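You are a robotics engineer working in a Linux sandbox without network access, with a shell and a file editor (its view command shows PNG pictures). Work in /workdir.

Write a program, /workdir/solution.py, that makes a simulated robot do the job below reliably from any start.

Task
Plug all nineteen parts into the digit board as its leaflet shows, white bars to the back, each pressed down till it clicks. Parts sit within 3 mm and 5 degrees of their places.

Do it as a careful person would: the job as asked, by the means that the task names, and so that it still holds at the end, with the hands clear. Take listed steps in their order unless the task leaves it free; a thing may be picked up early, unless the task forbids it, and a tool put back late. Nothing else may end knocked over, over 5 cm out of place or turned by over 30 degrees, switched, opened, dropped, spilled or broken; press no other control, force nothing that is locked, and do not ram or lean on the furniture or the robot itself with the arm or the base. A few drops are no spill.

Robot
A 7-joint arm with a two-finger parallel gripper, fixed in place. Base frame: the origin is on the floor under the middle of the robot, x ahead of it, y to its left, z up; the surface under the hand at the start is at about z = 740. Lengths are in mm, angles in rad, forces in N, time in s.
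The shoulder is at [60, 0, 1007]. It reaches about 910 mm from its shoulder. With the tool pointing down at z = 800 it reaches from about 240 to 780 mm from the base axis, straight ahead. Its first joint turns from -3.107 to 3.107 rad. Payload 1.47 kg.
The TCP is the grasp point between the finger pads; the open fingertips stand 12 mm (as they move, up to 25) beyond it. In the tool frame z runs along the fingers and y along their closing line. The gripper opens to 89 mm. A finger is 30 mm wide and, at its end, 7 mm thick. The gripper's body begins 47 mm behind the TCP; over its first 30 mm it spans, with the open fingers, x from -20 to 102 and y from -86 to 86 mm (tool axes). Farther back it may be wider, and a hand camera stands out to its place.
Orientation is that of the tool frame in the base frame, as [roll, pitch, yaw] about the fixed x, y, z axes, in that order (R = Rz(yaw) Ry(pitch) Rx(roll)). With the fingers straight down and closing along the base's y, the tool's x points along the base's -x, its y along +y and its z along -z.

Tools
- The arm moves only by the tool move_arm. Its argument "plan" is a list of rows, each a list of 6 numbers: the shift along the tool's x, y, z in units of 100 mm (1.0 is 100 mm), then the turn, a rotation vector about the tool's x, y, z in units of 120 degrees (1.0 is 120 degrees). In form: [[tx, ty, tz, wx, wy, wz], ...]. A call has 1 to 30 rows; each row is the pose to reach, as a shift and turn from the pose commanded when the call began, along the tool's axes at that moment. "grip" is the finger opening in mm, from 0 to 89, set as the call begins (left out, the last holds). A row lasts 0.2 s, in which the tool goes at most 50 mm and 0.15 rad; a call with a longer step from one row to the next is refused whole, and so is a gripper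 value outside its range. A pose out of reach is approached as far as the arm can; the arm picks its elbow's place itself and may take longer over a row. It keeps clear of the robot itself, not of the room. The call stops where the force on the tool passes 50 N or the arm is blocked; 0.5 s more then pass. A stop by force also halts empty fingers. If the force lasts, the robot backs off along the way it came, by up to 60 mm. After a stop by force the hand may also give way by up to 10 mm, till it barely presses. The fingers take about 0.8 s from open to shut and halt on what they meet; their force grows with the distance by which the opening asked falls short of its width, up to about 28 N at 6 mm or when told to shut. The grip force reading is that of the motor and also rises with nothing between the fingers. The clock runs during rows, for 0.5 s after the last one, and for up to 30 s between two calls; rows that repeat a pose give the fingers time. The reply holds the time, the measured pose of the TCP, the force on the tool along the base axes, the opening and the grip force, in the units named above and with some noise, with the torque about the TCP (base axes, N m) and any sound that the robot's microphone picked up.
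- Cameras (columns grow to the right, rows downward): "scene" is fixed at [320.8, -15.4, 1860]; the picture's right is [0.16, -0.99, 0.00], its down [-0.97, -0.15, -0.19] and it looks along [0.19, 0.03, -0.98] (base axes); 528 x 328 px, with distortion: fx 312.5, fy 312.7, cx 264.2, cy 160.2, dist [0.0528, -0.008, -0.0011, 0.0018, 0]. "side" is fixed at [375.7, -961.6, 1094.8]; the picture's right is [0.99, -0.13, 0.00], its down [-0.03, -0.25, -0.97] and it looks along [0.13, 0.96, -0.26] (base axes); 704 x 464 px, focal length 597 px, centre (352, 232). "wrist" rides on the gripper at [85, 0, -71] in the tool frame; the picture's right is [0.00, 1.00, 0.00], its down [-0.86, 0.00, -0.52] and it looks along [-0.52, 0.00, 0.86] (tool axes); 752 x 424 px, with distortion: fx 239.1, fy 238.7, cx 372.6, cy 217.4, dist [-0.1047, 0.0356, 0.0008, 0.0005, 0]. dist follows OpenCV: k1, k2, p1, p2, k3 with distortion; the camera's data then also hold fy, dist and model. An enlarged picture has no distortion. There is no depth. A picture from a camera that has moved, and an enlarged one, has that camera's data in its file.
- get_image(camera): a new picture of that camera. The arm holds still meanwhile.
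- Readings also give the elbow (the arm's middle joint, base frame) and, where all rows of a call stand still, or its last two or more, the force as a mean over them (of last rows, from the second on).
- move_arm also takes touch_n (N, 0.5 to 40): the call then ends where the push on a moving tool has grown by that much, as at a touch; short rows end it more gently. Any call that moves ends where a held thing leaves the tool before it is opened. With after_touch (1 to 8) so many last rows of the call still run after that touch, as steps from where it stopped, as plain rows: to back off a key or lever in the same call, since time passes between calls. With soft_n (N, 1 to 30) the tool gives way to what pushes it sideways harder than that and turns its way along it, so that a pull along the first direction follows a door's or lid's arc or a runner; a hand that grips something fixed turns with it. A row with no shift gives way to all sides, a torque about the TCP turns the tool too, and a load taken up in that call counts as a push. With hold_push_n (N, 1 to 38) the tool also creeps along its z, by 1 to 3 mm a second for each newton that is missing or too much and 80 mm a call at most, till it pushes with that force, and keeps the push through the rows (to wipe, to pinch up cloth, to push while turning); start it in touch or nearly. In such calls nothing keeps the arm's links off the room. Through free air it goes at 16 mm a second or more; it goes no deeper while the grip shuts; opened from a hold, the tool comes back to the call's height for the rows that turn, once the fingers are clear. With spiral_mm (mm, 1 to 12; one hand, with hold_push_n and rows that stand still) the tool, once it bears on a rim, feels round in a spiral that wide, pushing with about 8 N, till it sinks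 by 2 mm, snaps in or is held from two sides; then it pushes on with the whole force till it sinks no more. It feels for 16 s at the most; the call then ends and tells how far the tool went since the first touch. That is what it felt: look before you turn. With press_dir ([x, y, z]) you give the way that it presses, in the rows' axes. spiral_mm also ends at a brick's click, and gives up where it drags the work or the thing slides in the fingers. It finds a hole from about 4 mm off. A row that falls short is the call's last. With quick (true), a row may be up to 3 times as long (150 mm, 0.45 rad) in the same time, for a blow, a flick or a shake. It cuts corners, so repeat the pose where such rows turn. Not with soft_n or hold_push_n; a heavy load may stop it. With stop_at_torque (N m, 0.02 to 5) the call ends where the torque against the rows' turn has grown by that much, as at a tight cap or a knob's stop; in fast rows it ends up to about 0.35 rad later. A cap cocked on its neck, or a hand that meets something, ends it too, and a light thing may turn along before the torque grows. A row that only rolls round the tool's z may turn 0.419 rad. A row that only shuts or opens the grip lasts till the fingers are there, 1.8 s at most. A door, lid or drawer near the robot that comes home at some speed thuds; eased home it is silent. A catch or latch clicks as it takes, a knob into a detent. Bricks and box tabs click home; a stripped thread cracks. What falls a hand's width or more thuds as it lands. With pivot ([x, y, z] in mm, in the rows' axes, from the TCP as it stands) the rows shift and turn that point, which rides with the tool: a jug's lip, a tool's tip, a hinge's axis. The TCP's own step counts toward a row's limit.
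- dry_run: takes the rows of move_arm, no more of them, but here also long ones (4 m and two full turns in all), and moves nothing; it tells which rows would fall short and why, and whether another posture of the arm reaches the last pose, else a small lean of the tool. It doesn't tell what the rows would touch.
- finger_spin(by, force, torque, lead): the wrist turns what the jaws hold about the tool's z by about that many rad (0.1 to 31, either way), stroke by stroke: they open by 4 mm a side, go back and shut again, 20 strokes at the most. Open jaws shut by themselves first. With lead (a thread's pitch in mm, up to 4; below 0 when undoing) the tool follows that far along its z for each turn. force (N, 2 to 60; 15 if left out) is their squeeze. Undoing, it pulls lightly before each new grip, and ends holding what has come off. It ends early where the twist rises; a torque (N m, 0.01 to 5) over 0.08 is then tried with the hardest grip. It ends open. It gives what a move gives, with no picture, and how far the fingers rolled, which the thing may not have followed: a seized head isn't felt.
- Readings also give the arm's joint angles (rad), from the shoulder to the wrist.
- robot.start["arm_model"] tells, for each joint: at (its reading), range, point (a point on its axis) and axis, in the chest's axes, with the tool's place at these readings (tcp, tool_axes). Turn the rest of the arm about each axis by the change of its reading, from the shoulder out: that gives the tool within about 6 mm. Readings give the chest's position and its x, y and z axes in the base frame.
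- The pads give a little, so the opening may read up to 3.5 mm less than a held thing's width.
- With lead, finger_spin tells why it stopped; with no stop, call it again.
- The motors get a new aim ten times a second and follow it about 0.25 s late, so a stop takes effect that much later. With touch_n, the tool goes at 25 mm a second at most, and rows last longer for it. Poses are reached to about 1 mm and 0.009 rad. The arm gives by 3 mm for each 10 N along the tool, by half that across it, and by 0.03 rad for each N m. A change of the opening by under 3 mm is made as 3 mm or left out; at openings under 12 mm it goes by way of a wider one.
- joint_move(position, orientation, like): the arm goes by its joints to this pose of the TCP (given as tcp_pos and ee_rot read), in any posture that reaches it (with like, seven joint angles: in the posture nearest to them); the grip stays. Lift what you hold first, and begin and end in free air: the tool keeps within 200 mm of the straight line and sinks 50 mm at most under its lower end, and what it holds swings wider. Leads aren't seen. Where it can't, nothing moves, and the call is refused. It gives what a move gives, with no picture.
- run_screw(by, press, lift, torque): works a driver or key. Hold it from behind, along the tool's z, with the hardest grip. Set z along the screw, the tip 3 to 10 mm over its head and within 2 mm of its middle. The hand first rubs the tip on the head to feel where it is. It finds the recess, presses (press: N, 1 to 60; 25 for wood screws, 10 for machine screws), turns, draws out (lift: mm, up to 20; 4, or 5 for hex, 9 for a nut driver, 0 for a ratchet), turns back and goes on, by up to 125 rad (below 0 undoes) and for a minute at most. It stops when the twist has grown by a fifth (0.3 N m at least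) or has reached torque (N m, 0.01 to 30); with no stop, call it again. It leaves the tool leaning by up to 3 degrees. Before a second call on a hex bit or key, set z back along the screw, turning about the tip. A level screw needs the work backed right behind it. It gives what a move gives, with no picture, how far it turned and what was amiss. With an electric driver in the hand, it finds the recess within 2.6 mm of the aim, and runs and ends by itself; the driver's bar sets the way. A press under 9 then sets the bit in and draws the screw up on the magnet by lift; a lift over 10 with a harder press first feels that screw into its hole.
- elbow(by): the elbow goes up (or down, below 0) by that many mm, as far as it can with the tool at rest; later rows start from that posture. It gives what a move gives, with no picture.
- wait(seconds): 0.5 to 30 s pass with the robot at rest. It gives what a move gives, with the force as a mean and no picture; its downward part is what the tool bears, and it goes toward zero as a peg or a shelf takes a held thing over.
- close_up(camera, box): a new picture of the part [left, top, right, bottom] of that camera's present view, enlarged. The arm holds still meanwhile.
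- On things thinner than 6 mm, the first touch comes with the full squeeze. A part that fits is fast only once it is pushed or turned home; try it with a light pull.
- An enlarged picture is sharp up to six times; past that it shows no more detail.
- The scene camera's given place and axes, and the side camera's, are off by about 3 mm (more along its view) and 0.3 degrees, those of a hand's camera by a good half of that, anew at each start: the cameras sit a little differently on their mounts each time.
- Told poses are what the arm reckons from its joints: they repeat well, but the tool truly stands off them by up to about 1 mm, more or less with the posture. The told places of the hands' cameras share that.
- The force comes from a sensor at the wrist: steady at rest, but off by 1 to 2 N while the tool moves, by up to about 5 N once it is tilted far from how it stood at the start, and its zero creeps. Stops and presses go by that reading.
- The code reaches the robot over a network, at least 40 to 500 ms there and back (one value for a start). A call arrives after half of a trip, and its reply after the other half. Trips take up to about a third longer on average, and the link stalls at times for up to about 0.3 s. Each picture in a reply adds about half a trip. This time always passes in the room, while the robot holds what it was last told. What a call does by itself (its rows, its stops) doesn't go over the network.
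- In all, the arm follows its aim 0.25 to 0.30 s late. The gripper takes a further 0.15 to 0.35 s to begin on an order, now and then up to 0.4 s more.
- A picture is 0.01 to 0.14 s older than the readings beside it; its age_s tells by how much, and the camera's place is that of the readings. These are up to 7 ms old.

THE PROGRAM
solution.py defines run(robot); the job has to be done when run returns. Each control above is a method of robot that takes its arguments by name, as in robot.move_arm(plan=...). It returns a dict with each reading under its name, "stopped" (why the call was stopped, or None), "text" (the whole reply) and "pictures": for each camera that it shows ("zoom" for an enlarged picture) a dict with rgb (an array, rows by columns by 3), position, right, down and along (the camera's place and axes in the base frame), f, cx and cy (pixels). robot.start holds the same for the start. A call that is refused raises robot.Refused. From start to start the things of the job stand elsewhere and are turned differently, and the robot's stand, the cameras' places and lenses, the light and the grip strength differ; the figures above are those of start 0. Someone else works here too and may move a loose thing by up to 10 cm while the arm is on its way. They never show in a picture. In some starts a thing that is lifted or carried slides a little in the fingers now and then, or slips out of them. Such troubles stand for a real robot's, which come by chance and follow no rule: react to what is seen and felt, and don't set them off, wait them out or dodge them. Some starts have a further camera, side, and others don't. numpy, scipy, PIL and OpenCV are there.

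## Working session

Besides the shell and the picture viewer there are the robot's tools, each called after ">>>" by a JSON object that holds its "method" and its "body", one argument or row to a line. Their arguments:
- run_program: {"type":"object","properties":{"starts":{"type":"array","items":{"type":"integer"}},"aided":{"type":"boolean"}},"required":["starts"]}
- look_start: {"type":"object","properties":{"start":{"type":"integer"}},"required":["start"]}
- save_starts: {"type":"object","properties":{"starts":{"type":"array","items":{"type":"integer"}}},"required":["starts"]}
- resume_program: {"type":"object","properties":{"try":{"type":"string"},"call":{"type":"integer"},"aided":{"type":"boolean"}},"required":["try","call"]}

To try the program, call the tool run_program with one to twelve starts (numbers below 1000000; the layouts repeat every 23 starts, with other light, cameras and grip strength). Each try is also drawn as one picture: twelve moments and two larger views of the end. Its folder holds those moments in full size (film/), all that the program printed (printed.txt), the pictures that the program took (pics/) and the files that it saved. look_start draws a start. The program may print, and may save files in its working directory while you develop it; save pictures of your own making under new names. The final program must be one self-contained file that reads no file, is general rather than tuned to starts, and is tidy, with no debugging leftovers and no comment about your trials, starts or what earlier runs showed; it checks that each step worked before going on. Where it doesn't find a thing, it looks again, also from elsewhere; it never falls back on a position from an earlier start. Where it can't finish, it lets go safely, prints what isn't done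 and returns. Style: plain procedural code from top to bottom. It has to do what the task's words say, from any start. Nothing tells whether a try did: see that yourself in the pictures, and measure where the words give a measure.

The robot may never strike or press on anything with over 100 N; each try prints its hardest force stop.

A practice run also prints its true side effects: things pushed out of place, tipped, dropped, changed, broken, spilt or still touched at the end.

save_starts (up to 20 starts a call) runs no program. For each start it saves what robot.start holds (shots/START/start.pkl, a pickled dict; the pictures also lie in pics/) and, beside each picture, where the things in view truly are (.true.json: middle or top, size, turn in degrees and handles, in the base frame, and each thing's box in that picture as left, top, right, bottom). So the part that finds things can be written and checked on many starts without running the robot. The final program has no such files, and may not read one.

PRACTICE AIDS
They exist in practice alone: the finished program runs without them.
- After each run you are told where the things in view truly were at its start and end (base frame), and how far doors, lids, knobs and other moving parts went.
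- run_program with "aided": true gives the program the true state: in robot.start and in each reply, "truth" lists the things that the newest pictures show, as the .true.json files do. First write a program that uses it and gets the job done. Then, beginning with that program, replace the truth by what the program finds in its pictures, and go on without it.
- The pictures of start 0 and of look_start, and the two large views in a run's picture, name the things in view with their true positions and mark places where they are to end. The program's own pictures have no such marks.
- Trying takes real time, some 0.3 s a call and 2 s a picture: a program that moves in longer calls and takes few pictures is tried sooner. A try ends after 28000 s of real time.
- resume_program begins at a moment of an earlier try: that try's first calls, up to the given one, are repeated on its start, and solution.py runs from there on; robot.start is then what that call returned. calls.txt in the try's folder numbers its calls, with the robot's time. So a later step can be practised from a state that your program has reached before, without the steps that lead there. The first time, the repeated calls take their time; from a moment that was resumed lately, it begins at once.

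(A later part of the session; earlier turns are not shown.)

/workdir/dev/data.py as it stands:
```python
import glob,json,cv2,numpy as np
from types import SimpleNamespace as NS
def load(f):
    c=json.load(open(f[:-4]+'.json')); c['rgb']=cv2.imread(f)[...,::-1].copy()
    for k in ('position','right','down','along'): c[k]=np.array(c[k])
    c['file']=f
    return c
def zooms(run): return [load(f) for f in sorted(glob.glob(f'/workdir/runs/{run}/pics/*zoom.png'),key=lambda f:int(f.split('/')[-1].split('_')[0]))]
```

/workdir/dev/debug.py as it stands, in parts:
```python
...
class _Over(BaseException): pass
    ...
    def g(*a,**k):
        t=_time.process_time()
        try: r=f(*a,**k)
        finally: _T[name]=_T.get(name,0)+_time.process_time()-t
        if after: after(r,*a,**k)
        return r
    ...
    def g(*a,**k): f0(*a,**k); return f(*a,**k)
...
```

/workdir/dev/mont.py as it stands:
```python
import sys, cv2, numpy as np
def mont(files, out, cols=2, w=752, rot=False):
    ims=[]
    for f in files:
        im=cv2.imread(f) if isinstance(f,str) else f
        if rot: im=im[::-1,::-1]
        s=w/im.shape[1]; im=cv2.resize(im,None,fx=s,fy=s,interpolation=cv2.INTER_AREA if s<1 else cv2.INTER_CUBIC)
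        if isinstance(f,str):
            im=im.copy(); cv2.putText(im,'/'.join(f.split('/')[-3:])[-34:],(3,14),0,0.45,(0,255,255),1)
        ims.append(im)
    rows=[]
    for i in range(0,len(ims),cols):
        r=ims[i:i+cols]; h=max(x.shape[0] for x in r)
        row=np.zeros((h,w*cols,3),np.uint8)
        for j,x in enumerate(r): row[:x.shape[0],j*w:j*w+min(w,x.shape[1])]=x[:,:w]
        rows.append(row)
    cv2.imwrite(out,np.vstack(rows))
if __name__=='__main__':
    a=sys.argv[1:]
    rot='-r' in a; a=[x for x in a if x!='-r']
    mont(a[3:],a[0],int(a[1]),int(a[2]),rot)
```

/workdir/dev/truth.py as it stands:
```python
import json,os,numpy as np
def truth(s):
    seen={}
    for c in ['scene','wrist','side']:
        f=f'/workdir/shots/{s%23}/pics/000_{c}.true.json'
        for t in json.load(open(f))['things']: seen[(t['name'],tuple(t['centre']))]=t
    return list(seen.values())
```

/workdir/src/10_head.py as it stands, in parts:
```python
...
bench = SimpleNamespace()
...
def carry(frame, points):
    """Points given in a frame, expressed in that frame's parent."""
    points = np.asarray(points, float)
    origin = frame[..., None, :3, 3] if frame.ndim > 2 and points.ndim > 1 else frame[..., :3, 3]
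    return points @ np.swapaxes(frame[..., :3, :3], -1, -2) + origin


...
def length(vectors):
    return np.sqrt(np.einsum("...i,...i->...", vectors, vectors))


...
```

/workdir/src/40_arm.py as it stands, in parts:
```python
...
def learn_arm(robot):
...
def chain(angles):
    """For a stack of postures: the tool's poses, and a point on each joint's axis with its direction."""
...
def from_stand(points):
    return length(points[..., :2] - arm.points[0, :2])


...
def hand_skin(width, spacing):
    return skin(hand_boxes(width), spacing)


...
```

View /tmp/o.png

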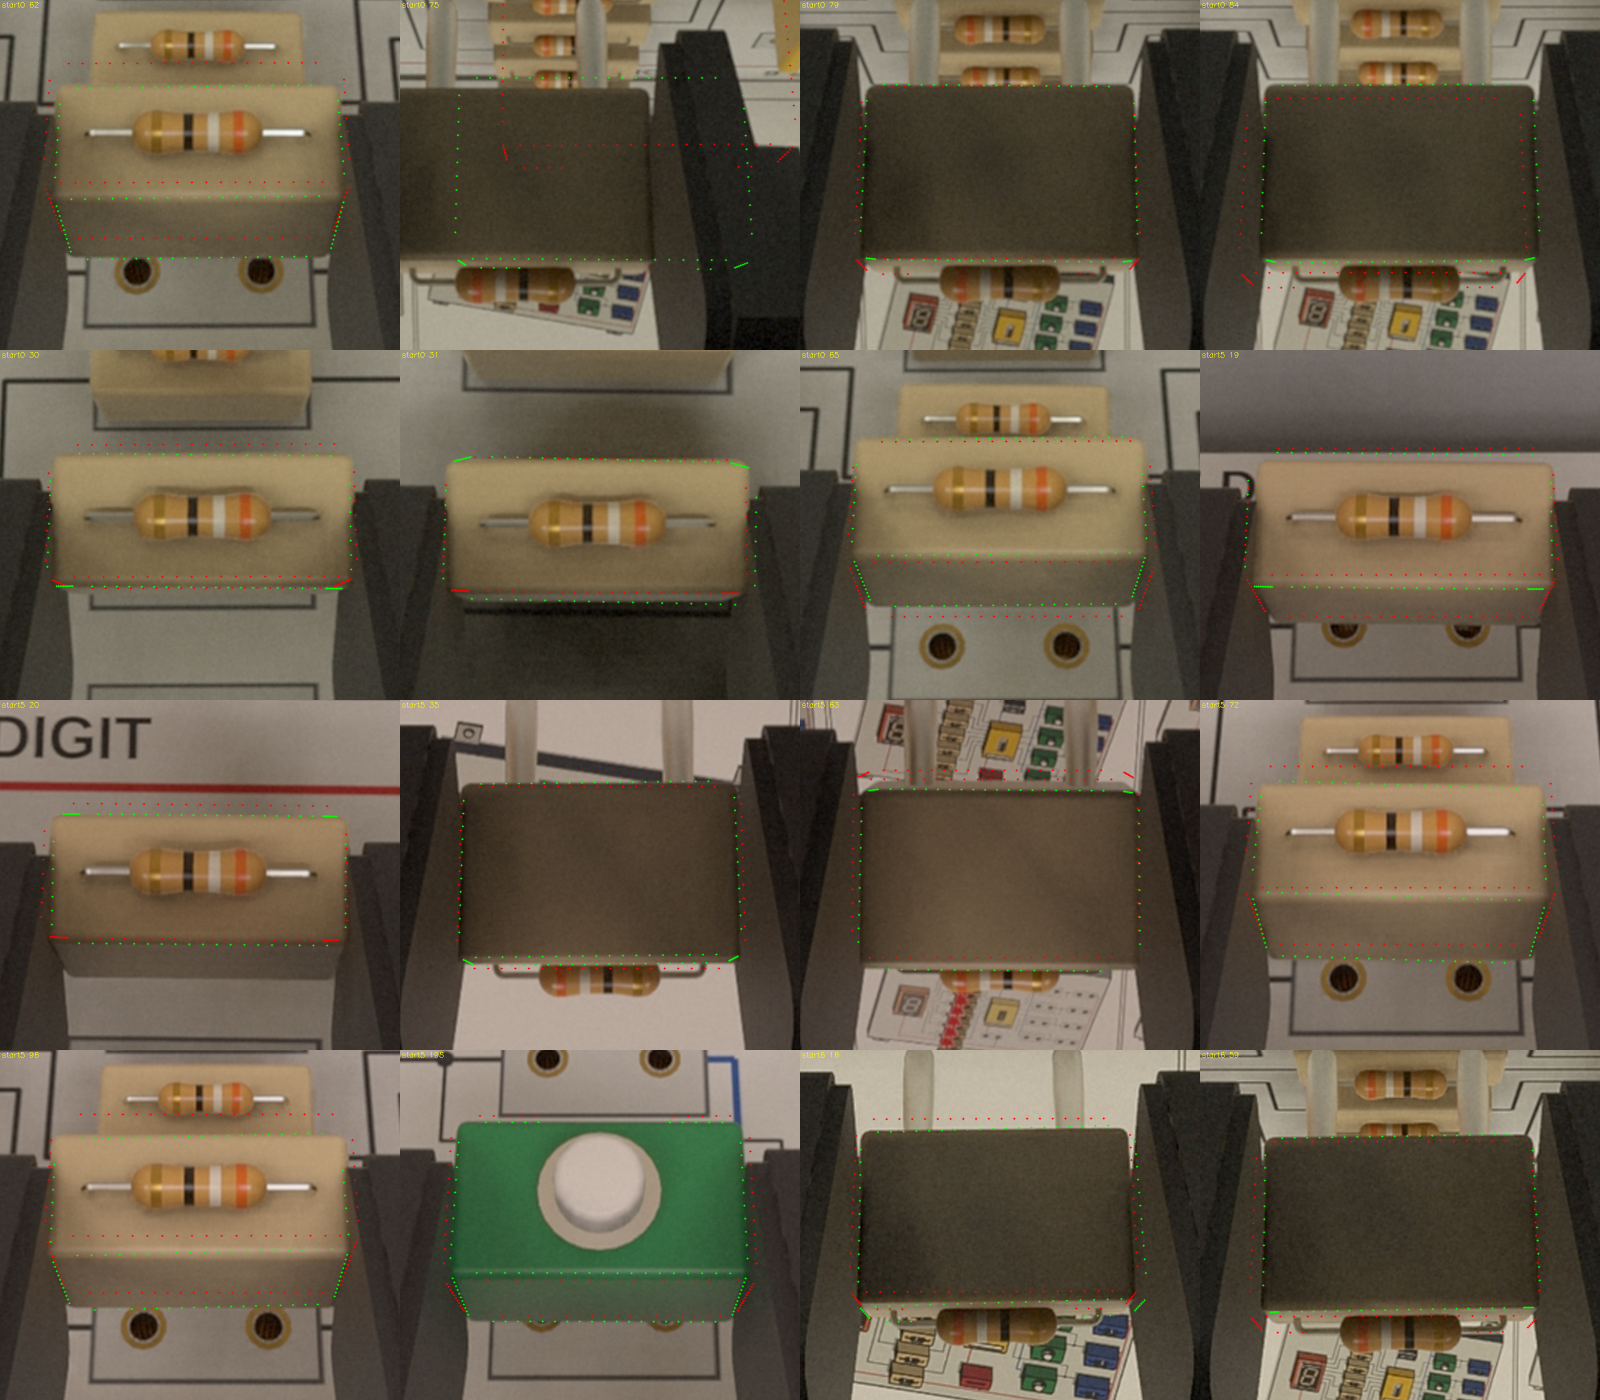

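```bash
cd /workdir/dev; cat > r1.py <<'E'
from lib import *
import re
for run in sys.argv[1:]:
    s=int(run.split('start')[1])%23
    st=pickle.load(open(f'/workdir/shots/{s}/start.pkl','rb')); learn_arm(SimpleNamespace(start=st)); bench.table=740
    seen=set()
    for l in open(f'/workdir/runs/{run}/printed.txt'):
        if 'REFUSED' not in l: continue
        m=[np.array([float(x) for x in g.split()]) for g in re.findall(r'\[([^\]]*)\]',l)]
        if len(m[1])<7: print(l); continue
        key=tuple((m[0]/25).round())
        if key in seen: continue
        seen.add(key)
        f,P,_=chain(np.array([m[1],m[3]])); H=carry(f,hand_skin(89,30))
        print(m[0],m[1],'str',length(P[:,5]-P[:,1]).round(),'rad',from_stand(H).min(1).round(),'from',m[2],m[3])
E
OMP_NUM_THREADS=1 python3 r1.py 018_start0 018_start5 018_start6 | cut -c1-200 | head -70; grep -h SHORT ../runs/018_start{0,5,6}/printed.txt | grep -v "\[-*[0-9.]*, -*[0-9.]*, -*0.0[0-9]*, [0-9.]*, -*0.0[0-9]*, [01]" | cut -c1-190 | head -30
```

```text
[ 242. -177. 1002.] [-0.77 -0.89 -0.    2.66  0.    1.28 -0.01] str [281. 491.] rad [188. 501.] from [617. -36. 854.] [-0.07  0.41  0.01  1.83 -0.    0.9  -0.06]
[ 240. -205.  981.] [-0.75 -0.8  -0.01  2.68 -0.13  1.19 -0.01] str [275. 334.] rad [205. 229.] from [ 293. -211. 1043.] [-0.68 -0.71 -0.02  2.47 -0.07  1.22  0.12]
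[ 225. -207. 1002.] [-0.94 -0.83 -0.    2.63  0.05  1.27 -0.63] str [290. 334.] rad [186. 229.] from [ 293. -211. 1043.] [-0.68 -0.71 -0.02  2.47 -0.07  1.22  0.12]
[ 257. -211. 1022.] [-0.81 -0.77 -0.01  2.55 -0.01  1.25 -0.26] str [312. 334.] rad [209. 229.] from [ 293. -211. 1043.] [-0.68 -0.71 -0.02  2.47 -0.07  1.22  0.12]
[ 264. -211. 1030.] [-0.8  -0.77 -0.01  2.53  0.01  1.25 -0.26] str [318. 334.] rad [208. 229.] from [ 293. -211. 1043.] [-0.68 -0.71 -0.02  2.47 -0.07  1.22  0.12]
[ 252. -226. 1033.] [-0.79 -0.82 -0.02  2.58 -0.1   1.19 -0.5 ] str [304. 340.] rad [186. 233.] from [ 275. -231. 1036.] [-0.75 -0.67 -0.04  2.45 -0.06  1.24 -0.28]
[ 270. -157. 1002.] [-0.6  -0.84  0.    2.63 -0.05  1.28  0.61] str [290. 326.] rad [184. 239.] from [ 263. -229. 1006.] [-0.84 -0.63 -0.04  2.5   0.04  1.23 -0.49]
[ 269. -174. 1005.] [-0.67 -0.79 -0.    2.6  -0.03  1.27  0.33] str [298. 307.] rad [204. 219.] from [ 269. -191. 1005.] [-0.73 -0.74 -0.01  2.57 -0.    1.25  0.06]
[ 279. -133. 1011.] [-0.6  -0.89  0.    2.64  0.06  1.3   0.56] str [287. 343.] rad [173. 224.] from [ 271. -184. 1036.] [-0.69 -0.68  0.01  2.44 -0.04  1.4   0.53]
[593. -36. 846.] [-0.13  0.42 -0.    2.59 -0.14 -0.83  0.02] str [301. 269.] rad [280. 256.] from [ 423. -141.  876.] [-0.42 -0.27 -0.04  2.7   0.66  0.5   0.32]
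[565. -36. 845.] [-0.14  0.47 -0.    2.68 -0.13 -1.05 -0.  ] str [275. 298.] rad [242. 271.] from [555. -68. 961.] [-0.09 -0.19  0.    2.6   0.32  0.01  0.61]
[462. 243. 896.] [ 0.36 -0.08  0.05  2.73 -0.49 -0.23 -0.48] str [261. 361.] rad [244. 351.] from [382. 316. 842.] [ 0.85  0.1   0.1   2.37 -0.85  0.72 -1.15]
[537. -36. 845.] [-0.15  0.44  0.    2.76 -0.14 -1.11 -0.01] str [252. 178.] rad [217. 164.] from [388. 145. 890.] [ 0.29 -0.53  0.04  3.01 -0.71  0.08 -0.93]
[484. -36. 850.] [ 0.33 -0.02 -0.23  2.51  2.22 -0.07  1.  ] str [323. 340.] rad [229. 320.] from [ 559. -316.  939.] [-0.38  0.25 -0.15  2.45  0.09 -0.58  0.62]
[ 374. -124.  848.] [-0.38 -0.25 -0.    2.68 -0.    0.71 -0.38] str [275. 400.] rad [279. 277.] from [ 524. -270.  998.] [-0.04 -0.08 -0.4   2.22  2.48 -0.01  0.62]
[ 531. -186.  967.] [-0.21 -0.17 -0.2   2.45  1.24  0.35  0.12] str [340. 400.] rad [287. 277.] from [ 524. -270.  998.] [-0.04 -0.08 -0.4   2.22  2.48 -0.01  0.62]
[ 524. -190.  954.] [-0.21 -0.15 -0.2   2.46  1.25  0.34  0.11] str [337. 400.] rad [287. 277.] from [ 524. -270.  998.] [-0.04 -0.08 -0.4   2.22  2.48 -0.01  0.62]
[ 522. -187.  947.] [-0.21 -0.15 -0.2   2.47  1.2   0.34  0.15] str [334. 400.] rad [287. 277.] from [ 524. -270.  998.] [-0.04 -0.08 -0.4   2.22  2.48 -0.01  0.62]
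[ 514. -158.  974.] [-0.15 -0.27 -0.2   2.54  1.17  0.3   0.17] str [315. 385.] rad [261. 236.] from [ 489. -250. 1038.] [ 0.02 -0.28 -0.4   2.28  2.42 -0.16  0.66]
[ 507. -204. 1025.] [-0.2  -0.35 -0.2   2.52  1.24  0.23  0.17] str [321. 380.] rad [249. 197.] from [ 454. -230. 1078.] [ 0.1  -0.46 -0.41  2.3   2.4  -0.34  0.64]
[ 391. -138.  834.] [-0.42 -0.18 -0.2   2.75  1.09  0.62  0.03] str [255. 380.] rad [241. 197.] from [ 454. -230. 1078.] [ 0.1  -0.46 -0.41  2.3   2.4  -0.34  0.64]
[ 374. -154.  848.] [-0.46 -0.21 -0.    2.64 -0.    0.71 -0.46] str [287. 380.] rad [291. 197.] from [ 454. -230. 1078.] [ 0.1  -0.46 -0.41  2.3   2.4  -0.34  0.64]
[ 522. -212. 1050.] [-0.18 -0.33 -0.2   2.47  1.2   0.19  0.09] str [334. 380.] rad [258. 197.] from [ 454. -230. 1078.] [ 0.1  -0.46 -0.41  2.3   2.4  -0.34  0.64]
[ 483. -185.  940.] [-0.17 -0.26 -0.2   2.61  1.25  0.2   0.08] str [295. 380.] rad [243. 197.] from [ 454. -230. 1078.] [ 0.1  -0.46 -0.41  2.3   2.4  -0.34  0.64]
[ 468. -152.  939.] [-0.18 -0.36 -0.2   2.68  1.04  0.31 -0.05] str [275. 380.] rad [236. 197.] from [ 454. -230. 1078.] [ 0.1  -0.46 -0.41  2.3   2.4  -0.34  0.64]
[ 471. -195.  994.] [-0.22 -0.43 -0.17  2.67  1.02  0.15 -0.06] str [278. 385.] rad [223. 158.] from [ 419. -209. 1118.] [ 0.09 -0.6  -0.35  2.28  2.5  -0.5   0.54]
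[ 510. -122.  956.] [-0.1  -0.28 -0.17  2.59  1.47  0.29  0.08] str [301. 385.] rad [239. 158.] from [ 419. -209. 1118.] [ 0.09 -0.6  -0.35  2.28  2.5  -0.5   0.54]
[ 466. -116.  886.] [-0.08 -0.24 -0.15  2.71  1.26  0.19  0.56] str [267. 398.] rad [234. 123.] from [ 388. -191. 1158.] [ 0.12 -0.7  -0.3   2.23  2.52 -0.67  0.51]
[ 519. -216. 1090.] [-0.16 -0.39 -0.15  2.47  1.24  0.03  0.05] str [334. 398.] rad [240. 123.] from [ 388. -191. 1158.] [ 0.12 -0.7  -0.3   2.23  2.52 -0.67  0.51]
[389. -79. 859.] [-0.24 -0.27 -0.    2.66 -0.    0.75 -0.24] str [281. 321.] rad [281. 231.] from [483. -36. 852.] [ 0.12 -0.03 -0.02  2.52  2.13 -0.07  1.09]
[510. -21. 891.] [-0.06 -0.15 -0.01  2.59  1.07  0.34  0.43] str [301. 321.] rad [271. 231.] from [483. -36. 852.] [ 0.12 -0.03 -0.02  2.52  2.13 -0.07  1.09]
[464.   1. 845.] [-0.01 -0.14 -0.01  2.7   1.03  0.33  0.52] str [269. 321.] rad [252. 231.] from [483. -36. 852.] [ 0.12 -0.03 -0.02  2.52  2.13 -0.07  1.09]
[507. -29. 864.] [-0.01 -0.08 -0.01  2.61  1.08  0.2   0.37] str [295. 321.] rad [268. 231.] from [483. -36. 852.] [ 0.12 -0.03 -0.02  2.52  2.13 -0.07  1.09]
[588.  94. 847.] [ 0.33  0.36  0.02  2.54  0.46 -0.65 -0.14] str [315. 249.] rad [292. 236.] from [420. 126. 899.] [ 0.32 -0.4   0.02  2.77  0.03  0.45 -1.13]
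[390. 101. 857.] [ 0.3  -0.24 -0.    2.64 -0.    0.74  0.3 ] str [287. 323.] rad [288. 309.] from [587.  93. 852.] [ 0.39  0.28 -0.04  2.51  0.55 -0.43 -0.24]
[ 326. -185. 1019.] [-0.74 -0.75 -0.    2.6   0.24  1.06  0.06] str [298. 353.] rad [216. 261.] from [ 337. -213. 1045.] [-0.73 -0.59 -0.    2.4   0.13  1.16  0.04]
[ 271. -125. 1000.] [-0.53 -0.93 -0.    2.68  0.    1.3  -0.  ] str [275. 413.] rad [179. 372.] from [ 295. -368. 1001.] [-0.97 -0.2  -0.03  2.17 -0.01  1.07  0.01]
[ 287. -177. 1014.] [-0.65 -0.75 -0.    2.55 -0.01  1.25 -0.  ] str [312. 345.] rad [221. 268.] from [ 302. -232. 1019.] [-0.76 -0.57 -0.01  2.43 -0.    1.19  0.  ]
[ 290. -147.  998.] [-0.57 -0.78 -0.    2.6   0.    1.26 -0.11] str [298. 332.] rad [209. 237.] from [ 303. -175. 1019.] [-0.64 -0.67 -0.    2.48  0.02  1.28 -0.01]
[ 260. -158. 1000.] [-0.71 -0.87 -0.    2.65  0.05  1.29 -0.63] str [284. 320.] rad [177. 244.] from [ 320. -160.  997.] [-0.61 -0.63  0.01  2.52  0.07  1.21  0.03]
[ 293. -157. 1025.] [-0.66 -0.75 -0.01  2.52  0.1   1.31 -0.46] str [320. 343.] rad [209. 240.] from [ 319. -178. 1034.] [-0.63 -0.65 -0.02  2.44  0.06  1.26 -0.28]
[ 254. -164.  988.] [-0.65 -0.82 -0.01  2.65 -0.06  1.29 -0.45] str [284. 340.] rad [194. 220.] from [ 323. -176. 1045.] [-0.59 -0.69 -0.02  2.45  0.02  1.24 -0.54]
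[ 294.  -99. 1000.] [-0.36 -0.87  0.    2.65 -0.05  1.29  0.63] str [284. 340.] rad [177. 220.] from [ 323. -176. 1045.] [-0.59 -0.69 -0.02  2.45  0.02  1.24 -0.54]
[ 311. -134. 1024.] [-0.47 -0.78 -0.01  2.55 -0.01  1.26  0.04] str [312. 340.] rad [214. 220.] from [ 323. -176. 1045.] [-0.59 -0.69 -0.02  2.45  0.02  1.24 -0.54]
[ 280.  -89. 1000.] [-0.39 -0.96 -0.    2.69  0.    1.32 -0.  ] str [272. 395.] rad [172. 337.] from [ 336. -310. 1000.] [-0.82 -0.26 -0.01  2.24 -0.05  1.09  0.56]
[ 300. -132. 1009.] [-0.49 -0.79 -0.    2.59 -0.01  1.27  0.14] str [301. 334.] rad [208. 247.] from [ 321. -186. 1016.] [-0.59 -0.62 -0.01  2.47 -0.03  1.2   0.29]
[ 314.  -97. 1001.] [-0.43 -0.88 -0.    2.67  0.09  1.2   0.13] str [278. 337.] rad [188. 221.] from [ 327. -111. 1050.] [-0.46 -0.74 -0.01  2.46  0.1   1.34  0.03]
[ 329. -185.  852.] [-0.6  -0.3  -0.    2.71 -0.    0.73 -0.6 ] str [266. 405.] rad [269. 355.] from [ 649. -186.  848.] [-0.55  0.64  0.01  2.2  -0.67 -0.8   0.21]
[ 650. -186.  847.] [-0.57  0.55 -0.    2.01 -1.29 -0.41 -2.3 ] str [451. 444.] rad [390. 423.] from [ 594. -223.  948.] [-0.34  0.15 -0.07  2.04  0.05  0.58 -2.41]
[635.  18. 937.] [ 0.03  0.11 -0.04  2.25 -0.99  0.17 -2.08] str [393. 506.] rad [362. 401.] from [ 644. -186.  850.] [-0.48  0.58 -0.09  1.76 -1.99 -0.43 -1.54]
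[582.  -9. 850.] [-0.01  0.17 -0.04  2.35 -1.17  0.22 -2.11] str [367. 506.] rad [347. 401.] from [ 644. -186.  850.] [-0.48  0.58 -0.09  1.76 -1.99 -0.43 -1.54]
[566.  -9. 866.] [-0.02  0.09 -0.04  2.42 -1.06  0.18 -2.06] str [348. 506.] rad [326. 401.] from [ 644. -186.  850.] [-0.48  0.58 -0.09  1.76 -1.99 -0.43 -1.54]
[ 564. -186.  844.] [-0.64  0.47 -0.01  2.46 -0.77 -0.81  0.18] str [337. 382.] rad [289. 347.] from [ 304. -482.  843.] [-0.99  0.28  0.09  2.29  1.32 -0.13  1.97]
[ 443. -449.  866.] [-0.82  0.38  0.04  2.38  0.28 -0.47  1.08] str [359. 382.] rad [348. 347.] from [ 304. -482.  843.] [-0.99  0.28  0.09  2.29  1.32 -0.13  1.97]
[ 449. -437.  842.] [-0.8   0.42  0.04  2.38  0.25 -0.48  1.09] str [359. 382.] rad [347. 347.] from [ 304. -482.  843.] [-0.99  0.28  0.09  2.29  1.32 -0.13  1.97]
[ 442. -442.  847.] [-0.81  0.41  0.04  2.38  0.28 -0.47  1.07] str [359. 382.] rad [348. 347.] from [ 304. -482.  843.] [-0.99  0.28  0.09  2.29  1.32 -0.13  1.97]
[ 262. -127. 1000.] [-0.56 -0.96 -0.    2.69  0.    1.32 -0.  ] str [272. 385.] rad [172. 339.] from [ 322. -374.  987.] [-0.84 -0.21 -0.06  2.28 -0.2   0.86  0.66]
[ 287. -181. 1006.] [-0.63 -0.77 -0.02  2.6  -0.04  1.19  0.16] str [298. 329.] rad [214. 251.] from [ 304. -242. 1011.] [-0.68 -0.59 -0.04  2.49 -0.11  1.09  0.34]
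[ 297. -177. 1028.] [-0.61 -0.78 -0.03  2.55 -0.02  1.22  0.09] str [312. 337.] rad [213. 235.] from [ 301. -206. 1041.] [-0.6  -0.69 -0.05  2.46 -0.1   1.23  0.15]
[ 284. -197. 1052.] [-0.61 -0.75 -0.03  2.47 -0.11  1.29  0.06] str [334. 408.] rad [220. 297.] from [ 347. -246. 1080.] [-0.59 -0.46 -0.07  2.19 -0.09  1.27  0.14]
[ 312. -167. 1053.] [-0.65 -0.78 -0.03  2.5   0.13  1.24  0.14] str [326. 408.] rad [210. 297.] from [ 347. -246. 1080.] [-0.59 -0.46 -0.07  2.19 -0.09  1.27  0.14]
[ 274. -138.  992.] [-0.56 -0.83 -0.    2.65 -0.01  1.29 -0.  ] str [284. 289.] rad [194. 205.] from [ 303. -104.  984.] [-0.37 -0.76 -0.    2.63 -0.04  1.26  0.61]
[ 249. -132.  977.] [-0.63 -0.73 -0.01  2.6   0.03  1.43 -0.48] str [298. 309.] rad [186. 214.] from [ 273. -168.  996.] [-0.64 -0.72 -0.02  2.56 -0.01  1.31 -0.37]
[ 536. -186.  843.] [-0.69  0.52 -0.01  2.55 -0.73 -0.99  0.07] str [312. 372.] rad [255. 367.] from [ 477. -341.  894.] [-0.72  0.1   0.03  2.33  0.02  0.26 -0.54]
[ 305. -177. 1066.] [-0.63 -0.76 -0.02  2.44  0.02  1.29 -0.02] str [343. 408.] rad [215. 291.] from [ 332. -264. 1088.] [-0.72 -0.48 -0.04  2.19 -0.02  1.25  0.02]
[ 272. -195. 1030.] [-0.67 -0.82 -0.02  2.57 -0.09  1.23 -0.07] str [306. 408.] rad [202. 291.] from [ 332. -264. 1088.] [-0.72 -0.48 -0.04  2.19 -0.02  1.25  0.02]
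[ 508. -186.  843.] [-0.75  0.49 -0.01  2.62 -0.77 -1.03  0.03] str [292. 353.] rad [234. 243.] from [ 305. -270.  843.] [-1.24  0.18 -0.08  2.4  -2.2  -0.67 -2.15]
[ 448. -200.  862.] [-1.    0.34 -0.04  2.51 -1.49 -0.85 -1.06] str [323. 353.] rad [249. 243.] from [ 305. -270.  843.] [-1.24  0.18 -0.08  2.4  -2.2  -0.67 -2.15]
[630. -56. 847.] [-0.18  0.42 -0.01  2.43 -0.26 -0.59  0.1 ] str [345. 295.] rad [332. 292.] from [ 421. -221.  870.] [-0.56 -0.15 -0.02  2.61  0.52  0.42  0.09]
[ 275. -142. 1001.] [-0.58 -0.87  0.    2.65 -0.    1.27  0.  ] str [284. 497.] rad [193. 466.] from [568.  93. 942.] [ 0.18  0.24  0.01  1.8  -0.    1.19 -0.02]
   SHORT [483.56 -35.56 850.18] [481.8, -33.5, 846.9] [-2.4, 3.1, -0.7] [0.143, -0.014, -0.042, 2.519, 2.171, -0.066, 1.058] []
   SHORT [484.7  -34.8  840.36] [523.7, -269.6, 998.0] [-1.7, 1.8, 3.7] [-0.04, -0.084, -0.398, 2.217, 2.478, -0.01, 0.625] ["joints allow a turn about the tool's z of: [3.142, -3.84]"]
   SHORT [ 311.8 -445.2  885.1] [306.7, -447.1, 883.7] [-0.4, 0.8, -0.6] [-0.356, 0.052, -0.67, 2.498, 0.307, 0.075, 2.62] ["joints allow a turn about the tool's z of: [1.047, -5.76]"]Exception ignored on flushing sys.stdout:
BrokenPipeError: [Errno 32] Broken pipe
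```

```bash
cd /workdir; ls; wc -l src/*.py dev/*.py; cat src/10_head.py src/20_pictures.py
```

```text
dev
pics
runs
shots
solution.py
src
start0
   235 src/10_head.py
   136 src/20_pictures.py
   272 src/30_fit.py
   256 src/40_arm.py
    93 src/50_board.py
   127 src/55_survey.py
   181 src/60_plan.py
   243 src/70_work.py
    22 dev/a1.py
     5 dev/a2.py
    59 dev/a3.py
    16 dev/a4.py
    13 dev/a5.py
    19 dev/a6.py
    11 dev/a7.py
    27 dev/a8.py
    18 dev/b1.py
    40 dev/b2.py
     9 dev/b3.py
    53 dev/base.py
    12 dev/c1.py
    10 dev/c2.py
    14 dev/c3.py
    17 dev/c4.py
    17 dev/c5.py
     8 dev/data.py
    69 dev/debug.py
    18 dev/e1.py
    13 dev/e2.py
    34 dev/e3.py
     4 dev/ed.py
     1 dev/extra.py
     8 dev/h1.py
    15 dev/h2.py
     9 dev/h3.py
     6 dev/h4.py
    13 dev/h5.py
    13 dev/h6.py
    15 dev/h7.py
    53 dev/lib.py
    18 dev/log.py
    21 dev/mont.py
     9 dev/p1.py
    10 dev/p2.py
    15 dev/r1.py
     7 dev/truth.py
    64 dev/x1.py
    75 dev/x2.py
  2403 total
"""Plug the nineteen parts into the digit board in the leaflet's order.

Lengths are in mm. A pose is a 4 x 4 matrix, and a box is a pose with a low and a high corner.
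A part's frame has its origin in the middle of the body's underside, z away from the pins and y along
the pair of pins; plugged in, it has the axes of the board, whose x points to the back and whose y
points to the left.
"""
from functools import lru_cache
from itertools import islice, product
from types import SimpleNamespace

import cv2
import numpy as np
from scipy import ndimage
from scipy.linalg import block_diag
from scipy.optimize import least_squares
from scipy.spatial import cKDTree
from scipy.spatial.transform import Rotation

# The kit: body size, pins, and the box of what sits on top (middle x, length, width, height).
PAIR = [(0, -9.5), (0, 9.5)]
KINDS = {
    "display": ((62, 44, 19), [(22, -14), (22, 14), (-22, 0)], (-4, 46, 32, 8)),
    "decoder": ((58, 42, 20), [(20, -12), (20, 12), (-8, -12), (-20, 12)], (-2, 22, 11, 7)),
    "beige": ((14, 32, 20), PAIR, (0, 5, 16, 4)),
    "green": ((18, 32, 20), PAIR, (0, 11, 11, 6)),
    "blue": ((14, 32, 20), PAIR, (0, 5, 16, 4)),
    "black": ((12, 30, 22), PAIR, (0, 2, 19, 0.3)),
    "red": ((12, 30, 22), PAIR, (0, 2, 19, 0.3)),
    "rack": ((262, 118, 20), [], (0, 0, 0, 0)),
}
PIN_LENGTH, PIN_RADIUS, BEVEL = 14.0, 2.0, 0.8

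# The leaflet's steps: which part goes where on the board. Columns are filled from the back.
PLACES = (
    [("display", 0, -118), ("decoder", 0, 22)]
    + [("beige", x, -46) for x in range(84, -85, -28)]
    + [("green", x, 84) for x in range(63, -64, -42)]
    + [("blue", x, 138) for x in range(63, -64, -42)]
    + [("red", 72, 22), ("black", -72, 22)]
)
SOCKETS = np.array([(x + a, y + b, 0) for kind, x, y in PLACES for a, b in KINDS[kind][1]], float)
BOARD_LENGTH, BOARD_WIDTH, BOARD_HEIGHT = 224.0, 330.0, 24.0
TABLE_GUESS = 740.0

# Heights over the table for the hand's lowest point: where swings begin and end, and on the way.
SWING_HEIGHT, PASSING_HEIGHT = 72.0, 58.0

# Grades of a part's fit to the pictures.
SURE, LIKELY, POSSIBLE = 2.05, 1.6, 1.0

UP, DOWN = np.array([0.0, 0.0, 1.0]), np.diag([1.0, -1.0, -1.0])

# What the program knows of the arm and the bench.
arm = SimpleNamespace()
bench = SimpleNamespace()
dice = np.random.default_rng(1)


class Setback(Exception):
    """A step didn't work; the caller makes the hand safe and tries again."""


class Refusal(Setback):
    """The robot wouldn't begin a move."""


# ---------------------------------------------------------------- geometry

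def turn(axis, degrees):
    return Rotation.from_euler(axis, degrees, degrees=True).as_matrix()


def pose(rotation=np.eye(3), position=(0, 0, 0)):
    """One pose, or a stack of them where the arguments are stacks."""
    rotation, position = np.asarray(rotation, float), np.asarray(position, float)
    result = np.zeros(np.broadcast_shapes(rotation.shape[:-2], position.shape[:-1]) + (4, 4))
    result[..., :3, :3], result[..., :3, 3], result[..., 3, 3] = rotation, position, 1
    return result


def squared_up(axes):
    """The rotation whose columns are closest to three axes given with rounding errors."""
    return Rotation.from_matrix(np.transpose(axes)).as_matrix()


def shifted(frame, by):
    return pose(position=by) @ frame


def carry(frame, points):
    """Points given in a frame, expressed in that frame's parent."""
    points = np.asarray(points, float)
    origin = frame[..., None, :3, 3] if frame.ndim > 2 and points.ndim > 1 else frame[..., :3, 3]
    return points @ np.swapaxes(frame[..., :3, :3], -1, -2) + origin


def nudged(frame, step, about=(0, 0, 0)):
    """The frame shifted by step[:3] and turned by step[3:] round a point, all in its own axes."""
    step = np.asarray(step, float)
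    rotation = Rotation.from_rotvec(step[..., 3:].reshape(-1, 3)).as_matrix().reshape(step.shape[:-1] + (3, 3))
    return frame @ pose(rotation, step[..., :3] + about - rotation @ np.asarray(about, float))


def angle_between(a, b):
    trace = np.einsum("...ij,...ij->...", a[..., :3, :3], b[..., :3, :3])
    return np.degrees(np.arccos(np.clip((trace - 1) / 2, -1, 1)))


def length(vectors):
    return np.sqrt(np.einsum("...i,...i->...", vectors, vectors))


def unit(vectors):
    return vectors / (length(vectors)[..., None] + 1e-9)


def box(frame, low, high):
    return frame, np.minimum(low, high).astype(float), np.maximum(low, high).astype(float)


def box_faces(low, high, spacing, inset=False):
    """Points on the six faces of a box, with their normals and the area that each stands for."""
    low, high = np.array(low, float), np.array(high, float)
    counts = np.maximum(np.ceil((high - low) / spacing), 1).astype(int)
    cells = (high - low) / counts
    ticks = [a + (np.arange(n) + 0.5) * c if inset else np.linspace(a, b, n + 1)
             for a, b, n, c in zip(low, high, counts, cells)]
    rows = []
    for axis, side in product(range(3), (-1, 1)):
        lines = [[high[k] if side > 0 else low[k]] if k == axis else ticks[k] for k in range(3)]
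        rows += [(*point, *(side * np.eye(3)[axis]), cells.prod() / cells[axis]) for point in product(*lines)]
    rows = np.array(rows)
    return rows[:, :3], rows[:, 3:6], rows[:, 6]


def skin(boxes, spacing):
    """Points all over some boxes."""
    return np.unique(np.vstack([carry(frame, box_faces(low, high, spacing)[0]) for frame, low, high in boxes]), axis=0)


def distance_to(points, boxes, limit=30.0):
    """How far each point is from the nearest box, negative inside one, and no more than limit."""
    flat = points.reshape(-1, 3)
    result, (x, y, z) = np.full(len(flat), float(limit)), np.ascontiguousarray(flat.T)
    for frame, low, high in boxes:
        middle, half = carry(frame, (low + high) / 2), (high - low) / 2
        span = abs(frame[:3, :3]) @ half + limit
        near = np.flatnonzero((z < middle[2] + span[2]) & (abs(x - middle[0]) < span[0]) & (abs(y - middle[1]) < span[1]))
        if len(near):
            beyond = abs((flat[near] - middle) @ frame[:3, :3]) - half
            inside = np.minimum(np.maximum(np.maximum(beyond[:, 0], beyond[:, 1]), beyond[:, 2]), 0)
            result[near] = np.minimum(result[near], length(np.maximum(beyond, 0)) + inside)
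    return result.reshape(points.shape[:-1])


def boxes_near(points, boxes, reach):
    return [solid for solid in boxes if distance_to(points, [solid], reach).min() < reach]


def first_hit(eye, rays, boxes):
    """After how many times its own length each ray from the eye meets a box."""
    result = np.full(rays.shape[:-1], 1e4).ravel()
    for frame, low, high in boxes:
        start = frame[:3, :3].T @ (eye - frame[:3, 3])
        rate = 1 / (frame[:3, :3].T @ rays.reshape(-1, 3).T + 1e-9)
        a, b = (low - start)[:, None] * rate, (high - start)[:, None] * rate
        enter, leave = np.minimum(a, b).max(0), np.maximum(a, b).min(0)
        result = np.where((enter < leave) & (leave > 0), np.minimum(result, enter), result)
    return result.reshape(rays.shape[:-1])


def hidden(points, eye, boxes):
    return first_hit(eye, points - eye, boxes) < 1


# ---------------------------------------------------------------- the shapes of things

def is_large(kind):
    return len(KINDS[kind][1]) > 2


def body_middle(kind):
    return np.array([0, 0, KINDS[kind][0][2] / 2])


def part_boxes(kind, frame=np.eye(4)):
    """The body, what sits on top, and the pins."""
    (x, y, z), pins, (middle, top_x, top_y, top_z) = KINDS[kind]
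    return [box(frame, (-x / 2, -y / 2, 0), (x / 2, y / 2, z)),
            box(frame, (middle - top_x / 2, -top_y / 2, z), (middle + top_x / 2, top_y / 2, z + top_z))] + [
        box(frame, (a - PIN_RADIUS, b - PIN_RADIUS, -PIN_LENGTH), (a + PIN_RADIUS, b + PIN_RADIUS, 0)) for a, b in pins]


@lru_cache(None)
def part_skin(kind):
    return skin(part_boxes(kind), 7.0)


def finger_tip(width):
    """How far the fingertips stand beyond the TCP; they move on an arc."""
    return np.sqrt(55 ** 2 - (width / 2 - 9) ** 2) - 30


def finger_boxes(width, frame=np.eye(4)):
    half, tip = width / 2, finger_tip(width)
    return [box(frame, (-across, side * (half + inner), tip - back), (across, side * (half + outer), tip - front))
            for side in (-1, 1) for across, inner, outer, front, back in ((15, 0, 7, 0, 42), (9, 7, 13.5, 10.5, 42))]


def hand_boxes(width):
    """The hand behind the fingers: the linkage, the body, the plug box, the camera and its stalk."""
    half, tip, same = width / 2, finger_tip(width), np.eye(4)
    return [box(same, (-16, -half - 24, tip - 60), (16, half + 24, tip - 40)),
            box(same, (-16, -half - 44, -82), (16, half + 44, tip - 58)),
            box(same, (-27, -50, -100), (27, 50, -44)),
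            box(same, (-40, -44, -280), (40, 44, -100)),
            box(same, (-56, -17, -120), (-30, 17, -81)),
            box(pose(turn("y", -31), (92, 0, -83)), (-15, -16, -14), (15, 16, 14)),
            box(pose(turn("y", 45), (65, 0, -122)), (-9, -9, -42), (9, 9, 42))]


def fixed_boxes():
    """The table, the board with its feet, the racks, the leaflets and the parts that are plugged in."""
    x, y, board = BOARD_LENGTH / 2, BOARD_WIDTH / 2, bench.board
    return ([box(board, (-900, -900, -200), (900, 900, -BOARD_HEIGHT)), box(board, (-x, -y, -200), (x, y, 0))]
            + [box(board, (a * x, b * 125, -40), (a * (x + 20), b * 149, 4 - BOARD_HEIGHT)) for a, b in product((-1, 1), repeat=2)]
            + [part_boxes("rack", rack)[0] for rack in bench.racks] + bench.leaflets
            + [solid for kind, frame in bench.plugged for solid in part_boxes(kind, frame)[:2]])


def loose_boxes(but=None):
    """The clutter and the loose parts, except for shadows that might be the black link."""
    parts = [part for part in bench.parts if part is not but and (part.kind != "black" or part.quality > LIKELY)]
    return bench.clutter + [solid for part in parts for solid in part_boxes(part.kind, part.frame)]


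# ---------------------------------------------------------------- pictures

def make_view(picture, hand=()):
    """A picture with the places of its camera and the tool, and the fingers that stand in it."""
    told = pose(squared_up([picture[key] for key in ("right", "down", "along")]), picture["position"])
    return SimpleNamespace(rgb=np.asarray(picture["rgb"], np.float32), told=told, frame=corrected(told), tool=arm.pose,
                           focal=picture["f"], centre=np.array([picture["cx"], picture["cy"]]),
                           maps={}, hand=list(hand), screens=[])


def corrected(told):
    """A told pose of the hand's camera, put right by the calibration."""
    return shifted(told, -arm.camera_offset) @ arm.camera_error


def project(view, points):
    local = (points - view.frame[:3, 3]) @ view.frame[:3, :3]
    return local[..., :2] * (view.focal / np.maximum(local[..., 2:], 1)) + view.centre


def rays_through(view, pixels):
    flat = (np.asarray(pixels, float) - view.centre) / view.focal
    return np.concatenate([flat, np.ones_like(flat[..., :1])], -1) @ view.frame[:3, :3].T


def on_level(view, pixels, height):
    """Where the rays through these pixels meet a level plane."""
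    rays = rays_through(view, pixels)
    return view.frame[:3, 3] + rays * ((height - view.frame[2, 3]) / rays[..., 2:])


def pixel_grid(view, stride):
    return np.stack(np.meshgrid(*(np.arange(0, size, stride) for size in view.rgb.shape[1::-1])), -1)


def in_picture(view, pixels, margin=1):
    (rows, columns), u, v = view.rgb.shape[:2], pixels[..., 0], pixels[..., 1]
    return (u >= margin) & (v >= margin) & (u < columns - margin) & (v < rows - margin)


def sample(image, pixels):
    """The image's values at any array of places, interpolated."""
    count = pixels.size // 2
    grid = np.zeros((count // 256 + 1, 256, 2), np.float32)
    grid.reshape(-1, 2)[:count] = np.clip(pixels.reshape(-1, 2), -9, 9999)
    values = cv2.remap(image, grid, None, cv2.INTER_LINEAR, borderMode=cv2.BORDER_REPLICATE)
    return values.reshape((-1,) + image.shape[2:])[:count].reshape(pixels.shape[:-1] + image.shape[2:])


def showing(views, point, margin=14.0):
    """The views that have a point and so many mm round it in the picture, the nearest first."""
    ranges = [length(view.frame[:3, 3] - point) for view in views]
    return [views[k] for k in np.argsort(ranges) if in_picture(views[k], project(views[k], point), margin * views[k].focal / ranges[k])]


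def facing(views, point, solids, claimed=(), size=55.0, most=4, margin=14.0):
    """The nearest views that show a point, each with the solids that may hide its surroundings and their depth.

    What the claimed boxes explain in a picture counts as hidden too.
    """
    chosen = showing(views, point, margin)[:most]
    for view in chosen:
        eye, grid = view.frame[:3, 3], pixel_grid(view, 2)
        line = np.linspace(point, eye, 16)[:-2]
        view.screens = boxes_near(line, [*solids, *claimed, *view.hand], size)
        near = length(grid - project(view, point)) < size * view.focal / length(eye - point)
        view.depth = np.full(near.shape, 1e4, np.float32)
        rays = rays_through(view, grid[near])
        free = first_hit(eye, rays, boxes_near(point, claimed, 2 * size)) == 1e4
        view.depth[near] = first_hit(eye, rays, view.screens) * free
    return chosen


def log_colour(view):
    """The logarithm of each channel, relative to the board's white."""
    if "log" not in view.maps:
        view.maps["log"] = np.log(cv2.GaussianBlur(view.rgb, (0, 0), 0.9) / bench.white + 0.03).astype(np.float32)
    return view.maps["log"]


def table_light(view):
    """How bright the table is in this picture, or would be; paper is about twice as bright."""
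    grid = pixel_grid(view, 12)
    paper = first_hit(view.frame[:3, 3], rays_through(view, grid), fixed_boxes()[1:2] + bench.leaflets) < 1e4
    return np.percentile(sample(log_colour(view), grid)[..., 1] - 0.55 * paper, 60)


def darkness(view, light):
    """How much darker each pixel is than its surroundings, beyond the shade at the foot of the board and the racks."""
    eye, rays = view.frame[:3, 3], rays_through(view, pixel_grid(view, 2))
    walls = fixed_boxes()[1:2] + [part_boxes("rack", rack)[0] for rack in bench.racks]
    met = eye + rays * first_hit(eye, rays, fixed_boxes()[:1] + walls)[..., None]
    shade = sum(0.7 * np.exp(-np.maximum(distance_to(met, [wall], 40), 0) / 10) for wall in walls) * (met[..., 2] < bench.table + 19)
    lit = np.minimum(light + cv2.resize(shade.astype(np.float32), light.shape[::-1]), 0.1)
    span = int(55 * view.focal / max(eye[2] - bench.table, 150))
    return np.maximum(ndimage.grey_closing(cv2.blur(lit, (5, 5)), span), -0.45) - lit


def colour_map(view, name):
    """From 0 to 1, how much each pixel looks like the named material."""
    if name not in view.maps:
        r, g, b = cv2.split(log_colour(view))
        red, warm, light = r - g, g - b, np.maximum(np.maximum(r, g), b) - table_light(view)
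        rust, tint = red - warm / 2, np.hypot(red, warm)
        margins = {
            "display": lambda: [(rust - 0.27) / 0.1, (warm - 0.25 * red) / 0.1],
            "decoder": lambda: [(warm - 0.55) / 0.15, (-0.1 - rust) / 0.06],
            "beige": lambda: [(warm - 0.15) / 0.06, (0.028 - rust) / 0.04, (rust + 0.12) / 0.06, (light + 1.3) / 0.3],
            "green": lambda: [(-0.22 - red) / 0.15, (warm - 0.08) / 0.1],
            "blue": lambda: [(-0.22 - warm) / 0.12, (0.6 * red - warm) / 0.1],
            "red": lambda: [(red - 0.45) / 0.2, (0.25 * red - warm) / 0.1],
            "black": lambda: [(darkness(view, light) - 0.36) / 0.25, (0.3 - tint) / 0.1],
            "rack": lambda: [(warm - 0.2) / 0.06, (rust - 0.025) / 0.04, (0.27 - rust) / 0.1],
            "bar": lambda: [(0.25 - tint) / 0.1, (light + 0.7) / 0.2],
            "paper": lambda: [(light - 0.2) / 0.2, (0.2 - tint) / 0.1],
            "thing": lambda: [np.maximum(tint - 0.25, np.minimum(light - 0.25, g - ndimage.grey_opening(g, 55) - 0.3)) / 0.1],
        }[name]()
        view.maps[name] = np.clip(0.5 + np.min(margins, 0), 0, 1).astype(np.float32)
    return view.maps[name]


def vote(views, points, names, solids, claimed=()):
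    """For each material, the mean over the views in which a point is in sight, and how many those are."""
    sums, counts = np.zeros((len(names),) + points.shape[:-1]), np.zeros(points.shape[:-1])
    for view in views:
        eye, pixels, rays = view.frame[:3, 3], project(view, points), rays_through(view, pixel_grid(view, 3))
        depth = first_hit(eye, rays, solids + view.hand) * (first_hit(eye, rays, claimed) == 1e4)
        seen = in_picture(view, pixels, 2)
        columns, rows = np.round(pixels[seen] / 3).astype(int).T
        seen[seen] = (points[seen] - eye) @ view.frame[:3, 2] < depth[rows, columns]
        counts += seen
        for total, name in zip(sums, names):
            total[seen] += sample(colour_map(view, name), pixels[seen])
    return sums / np.maximum(counts, 1), counts
```

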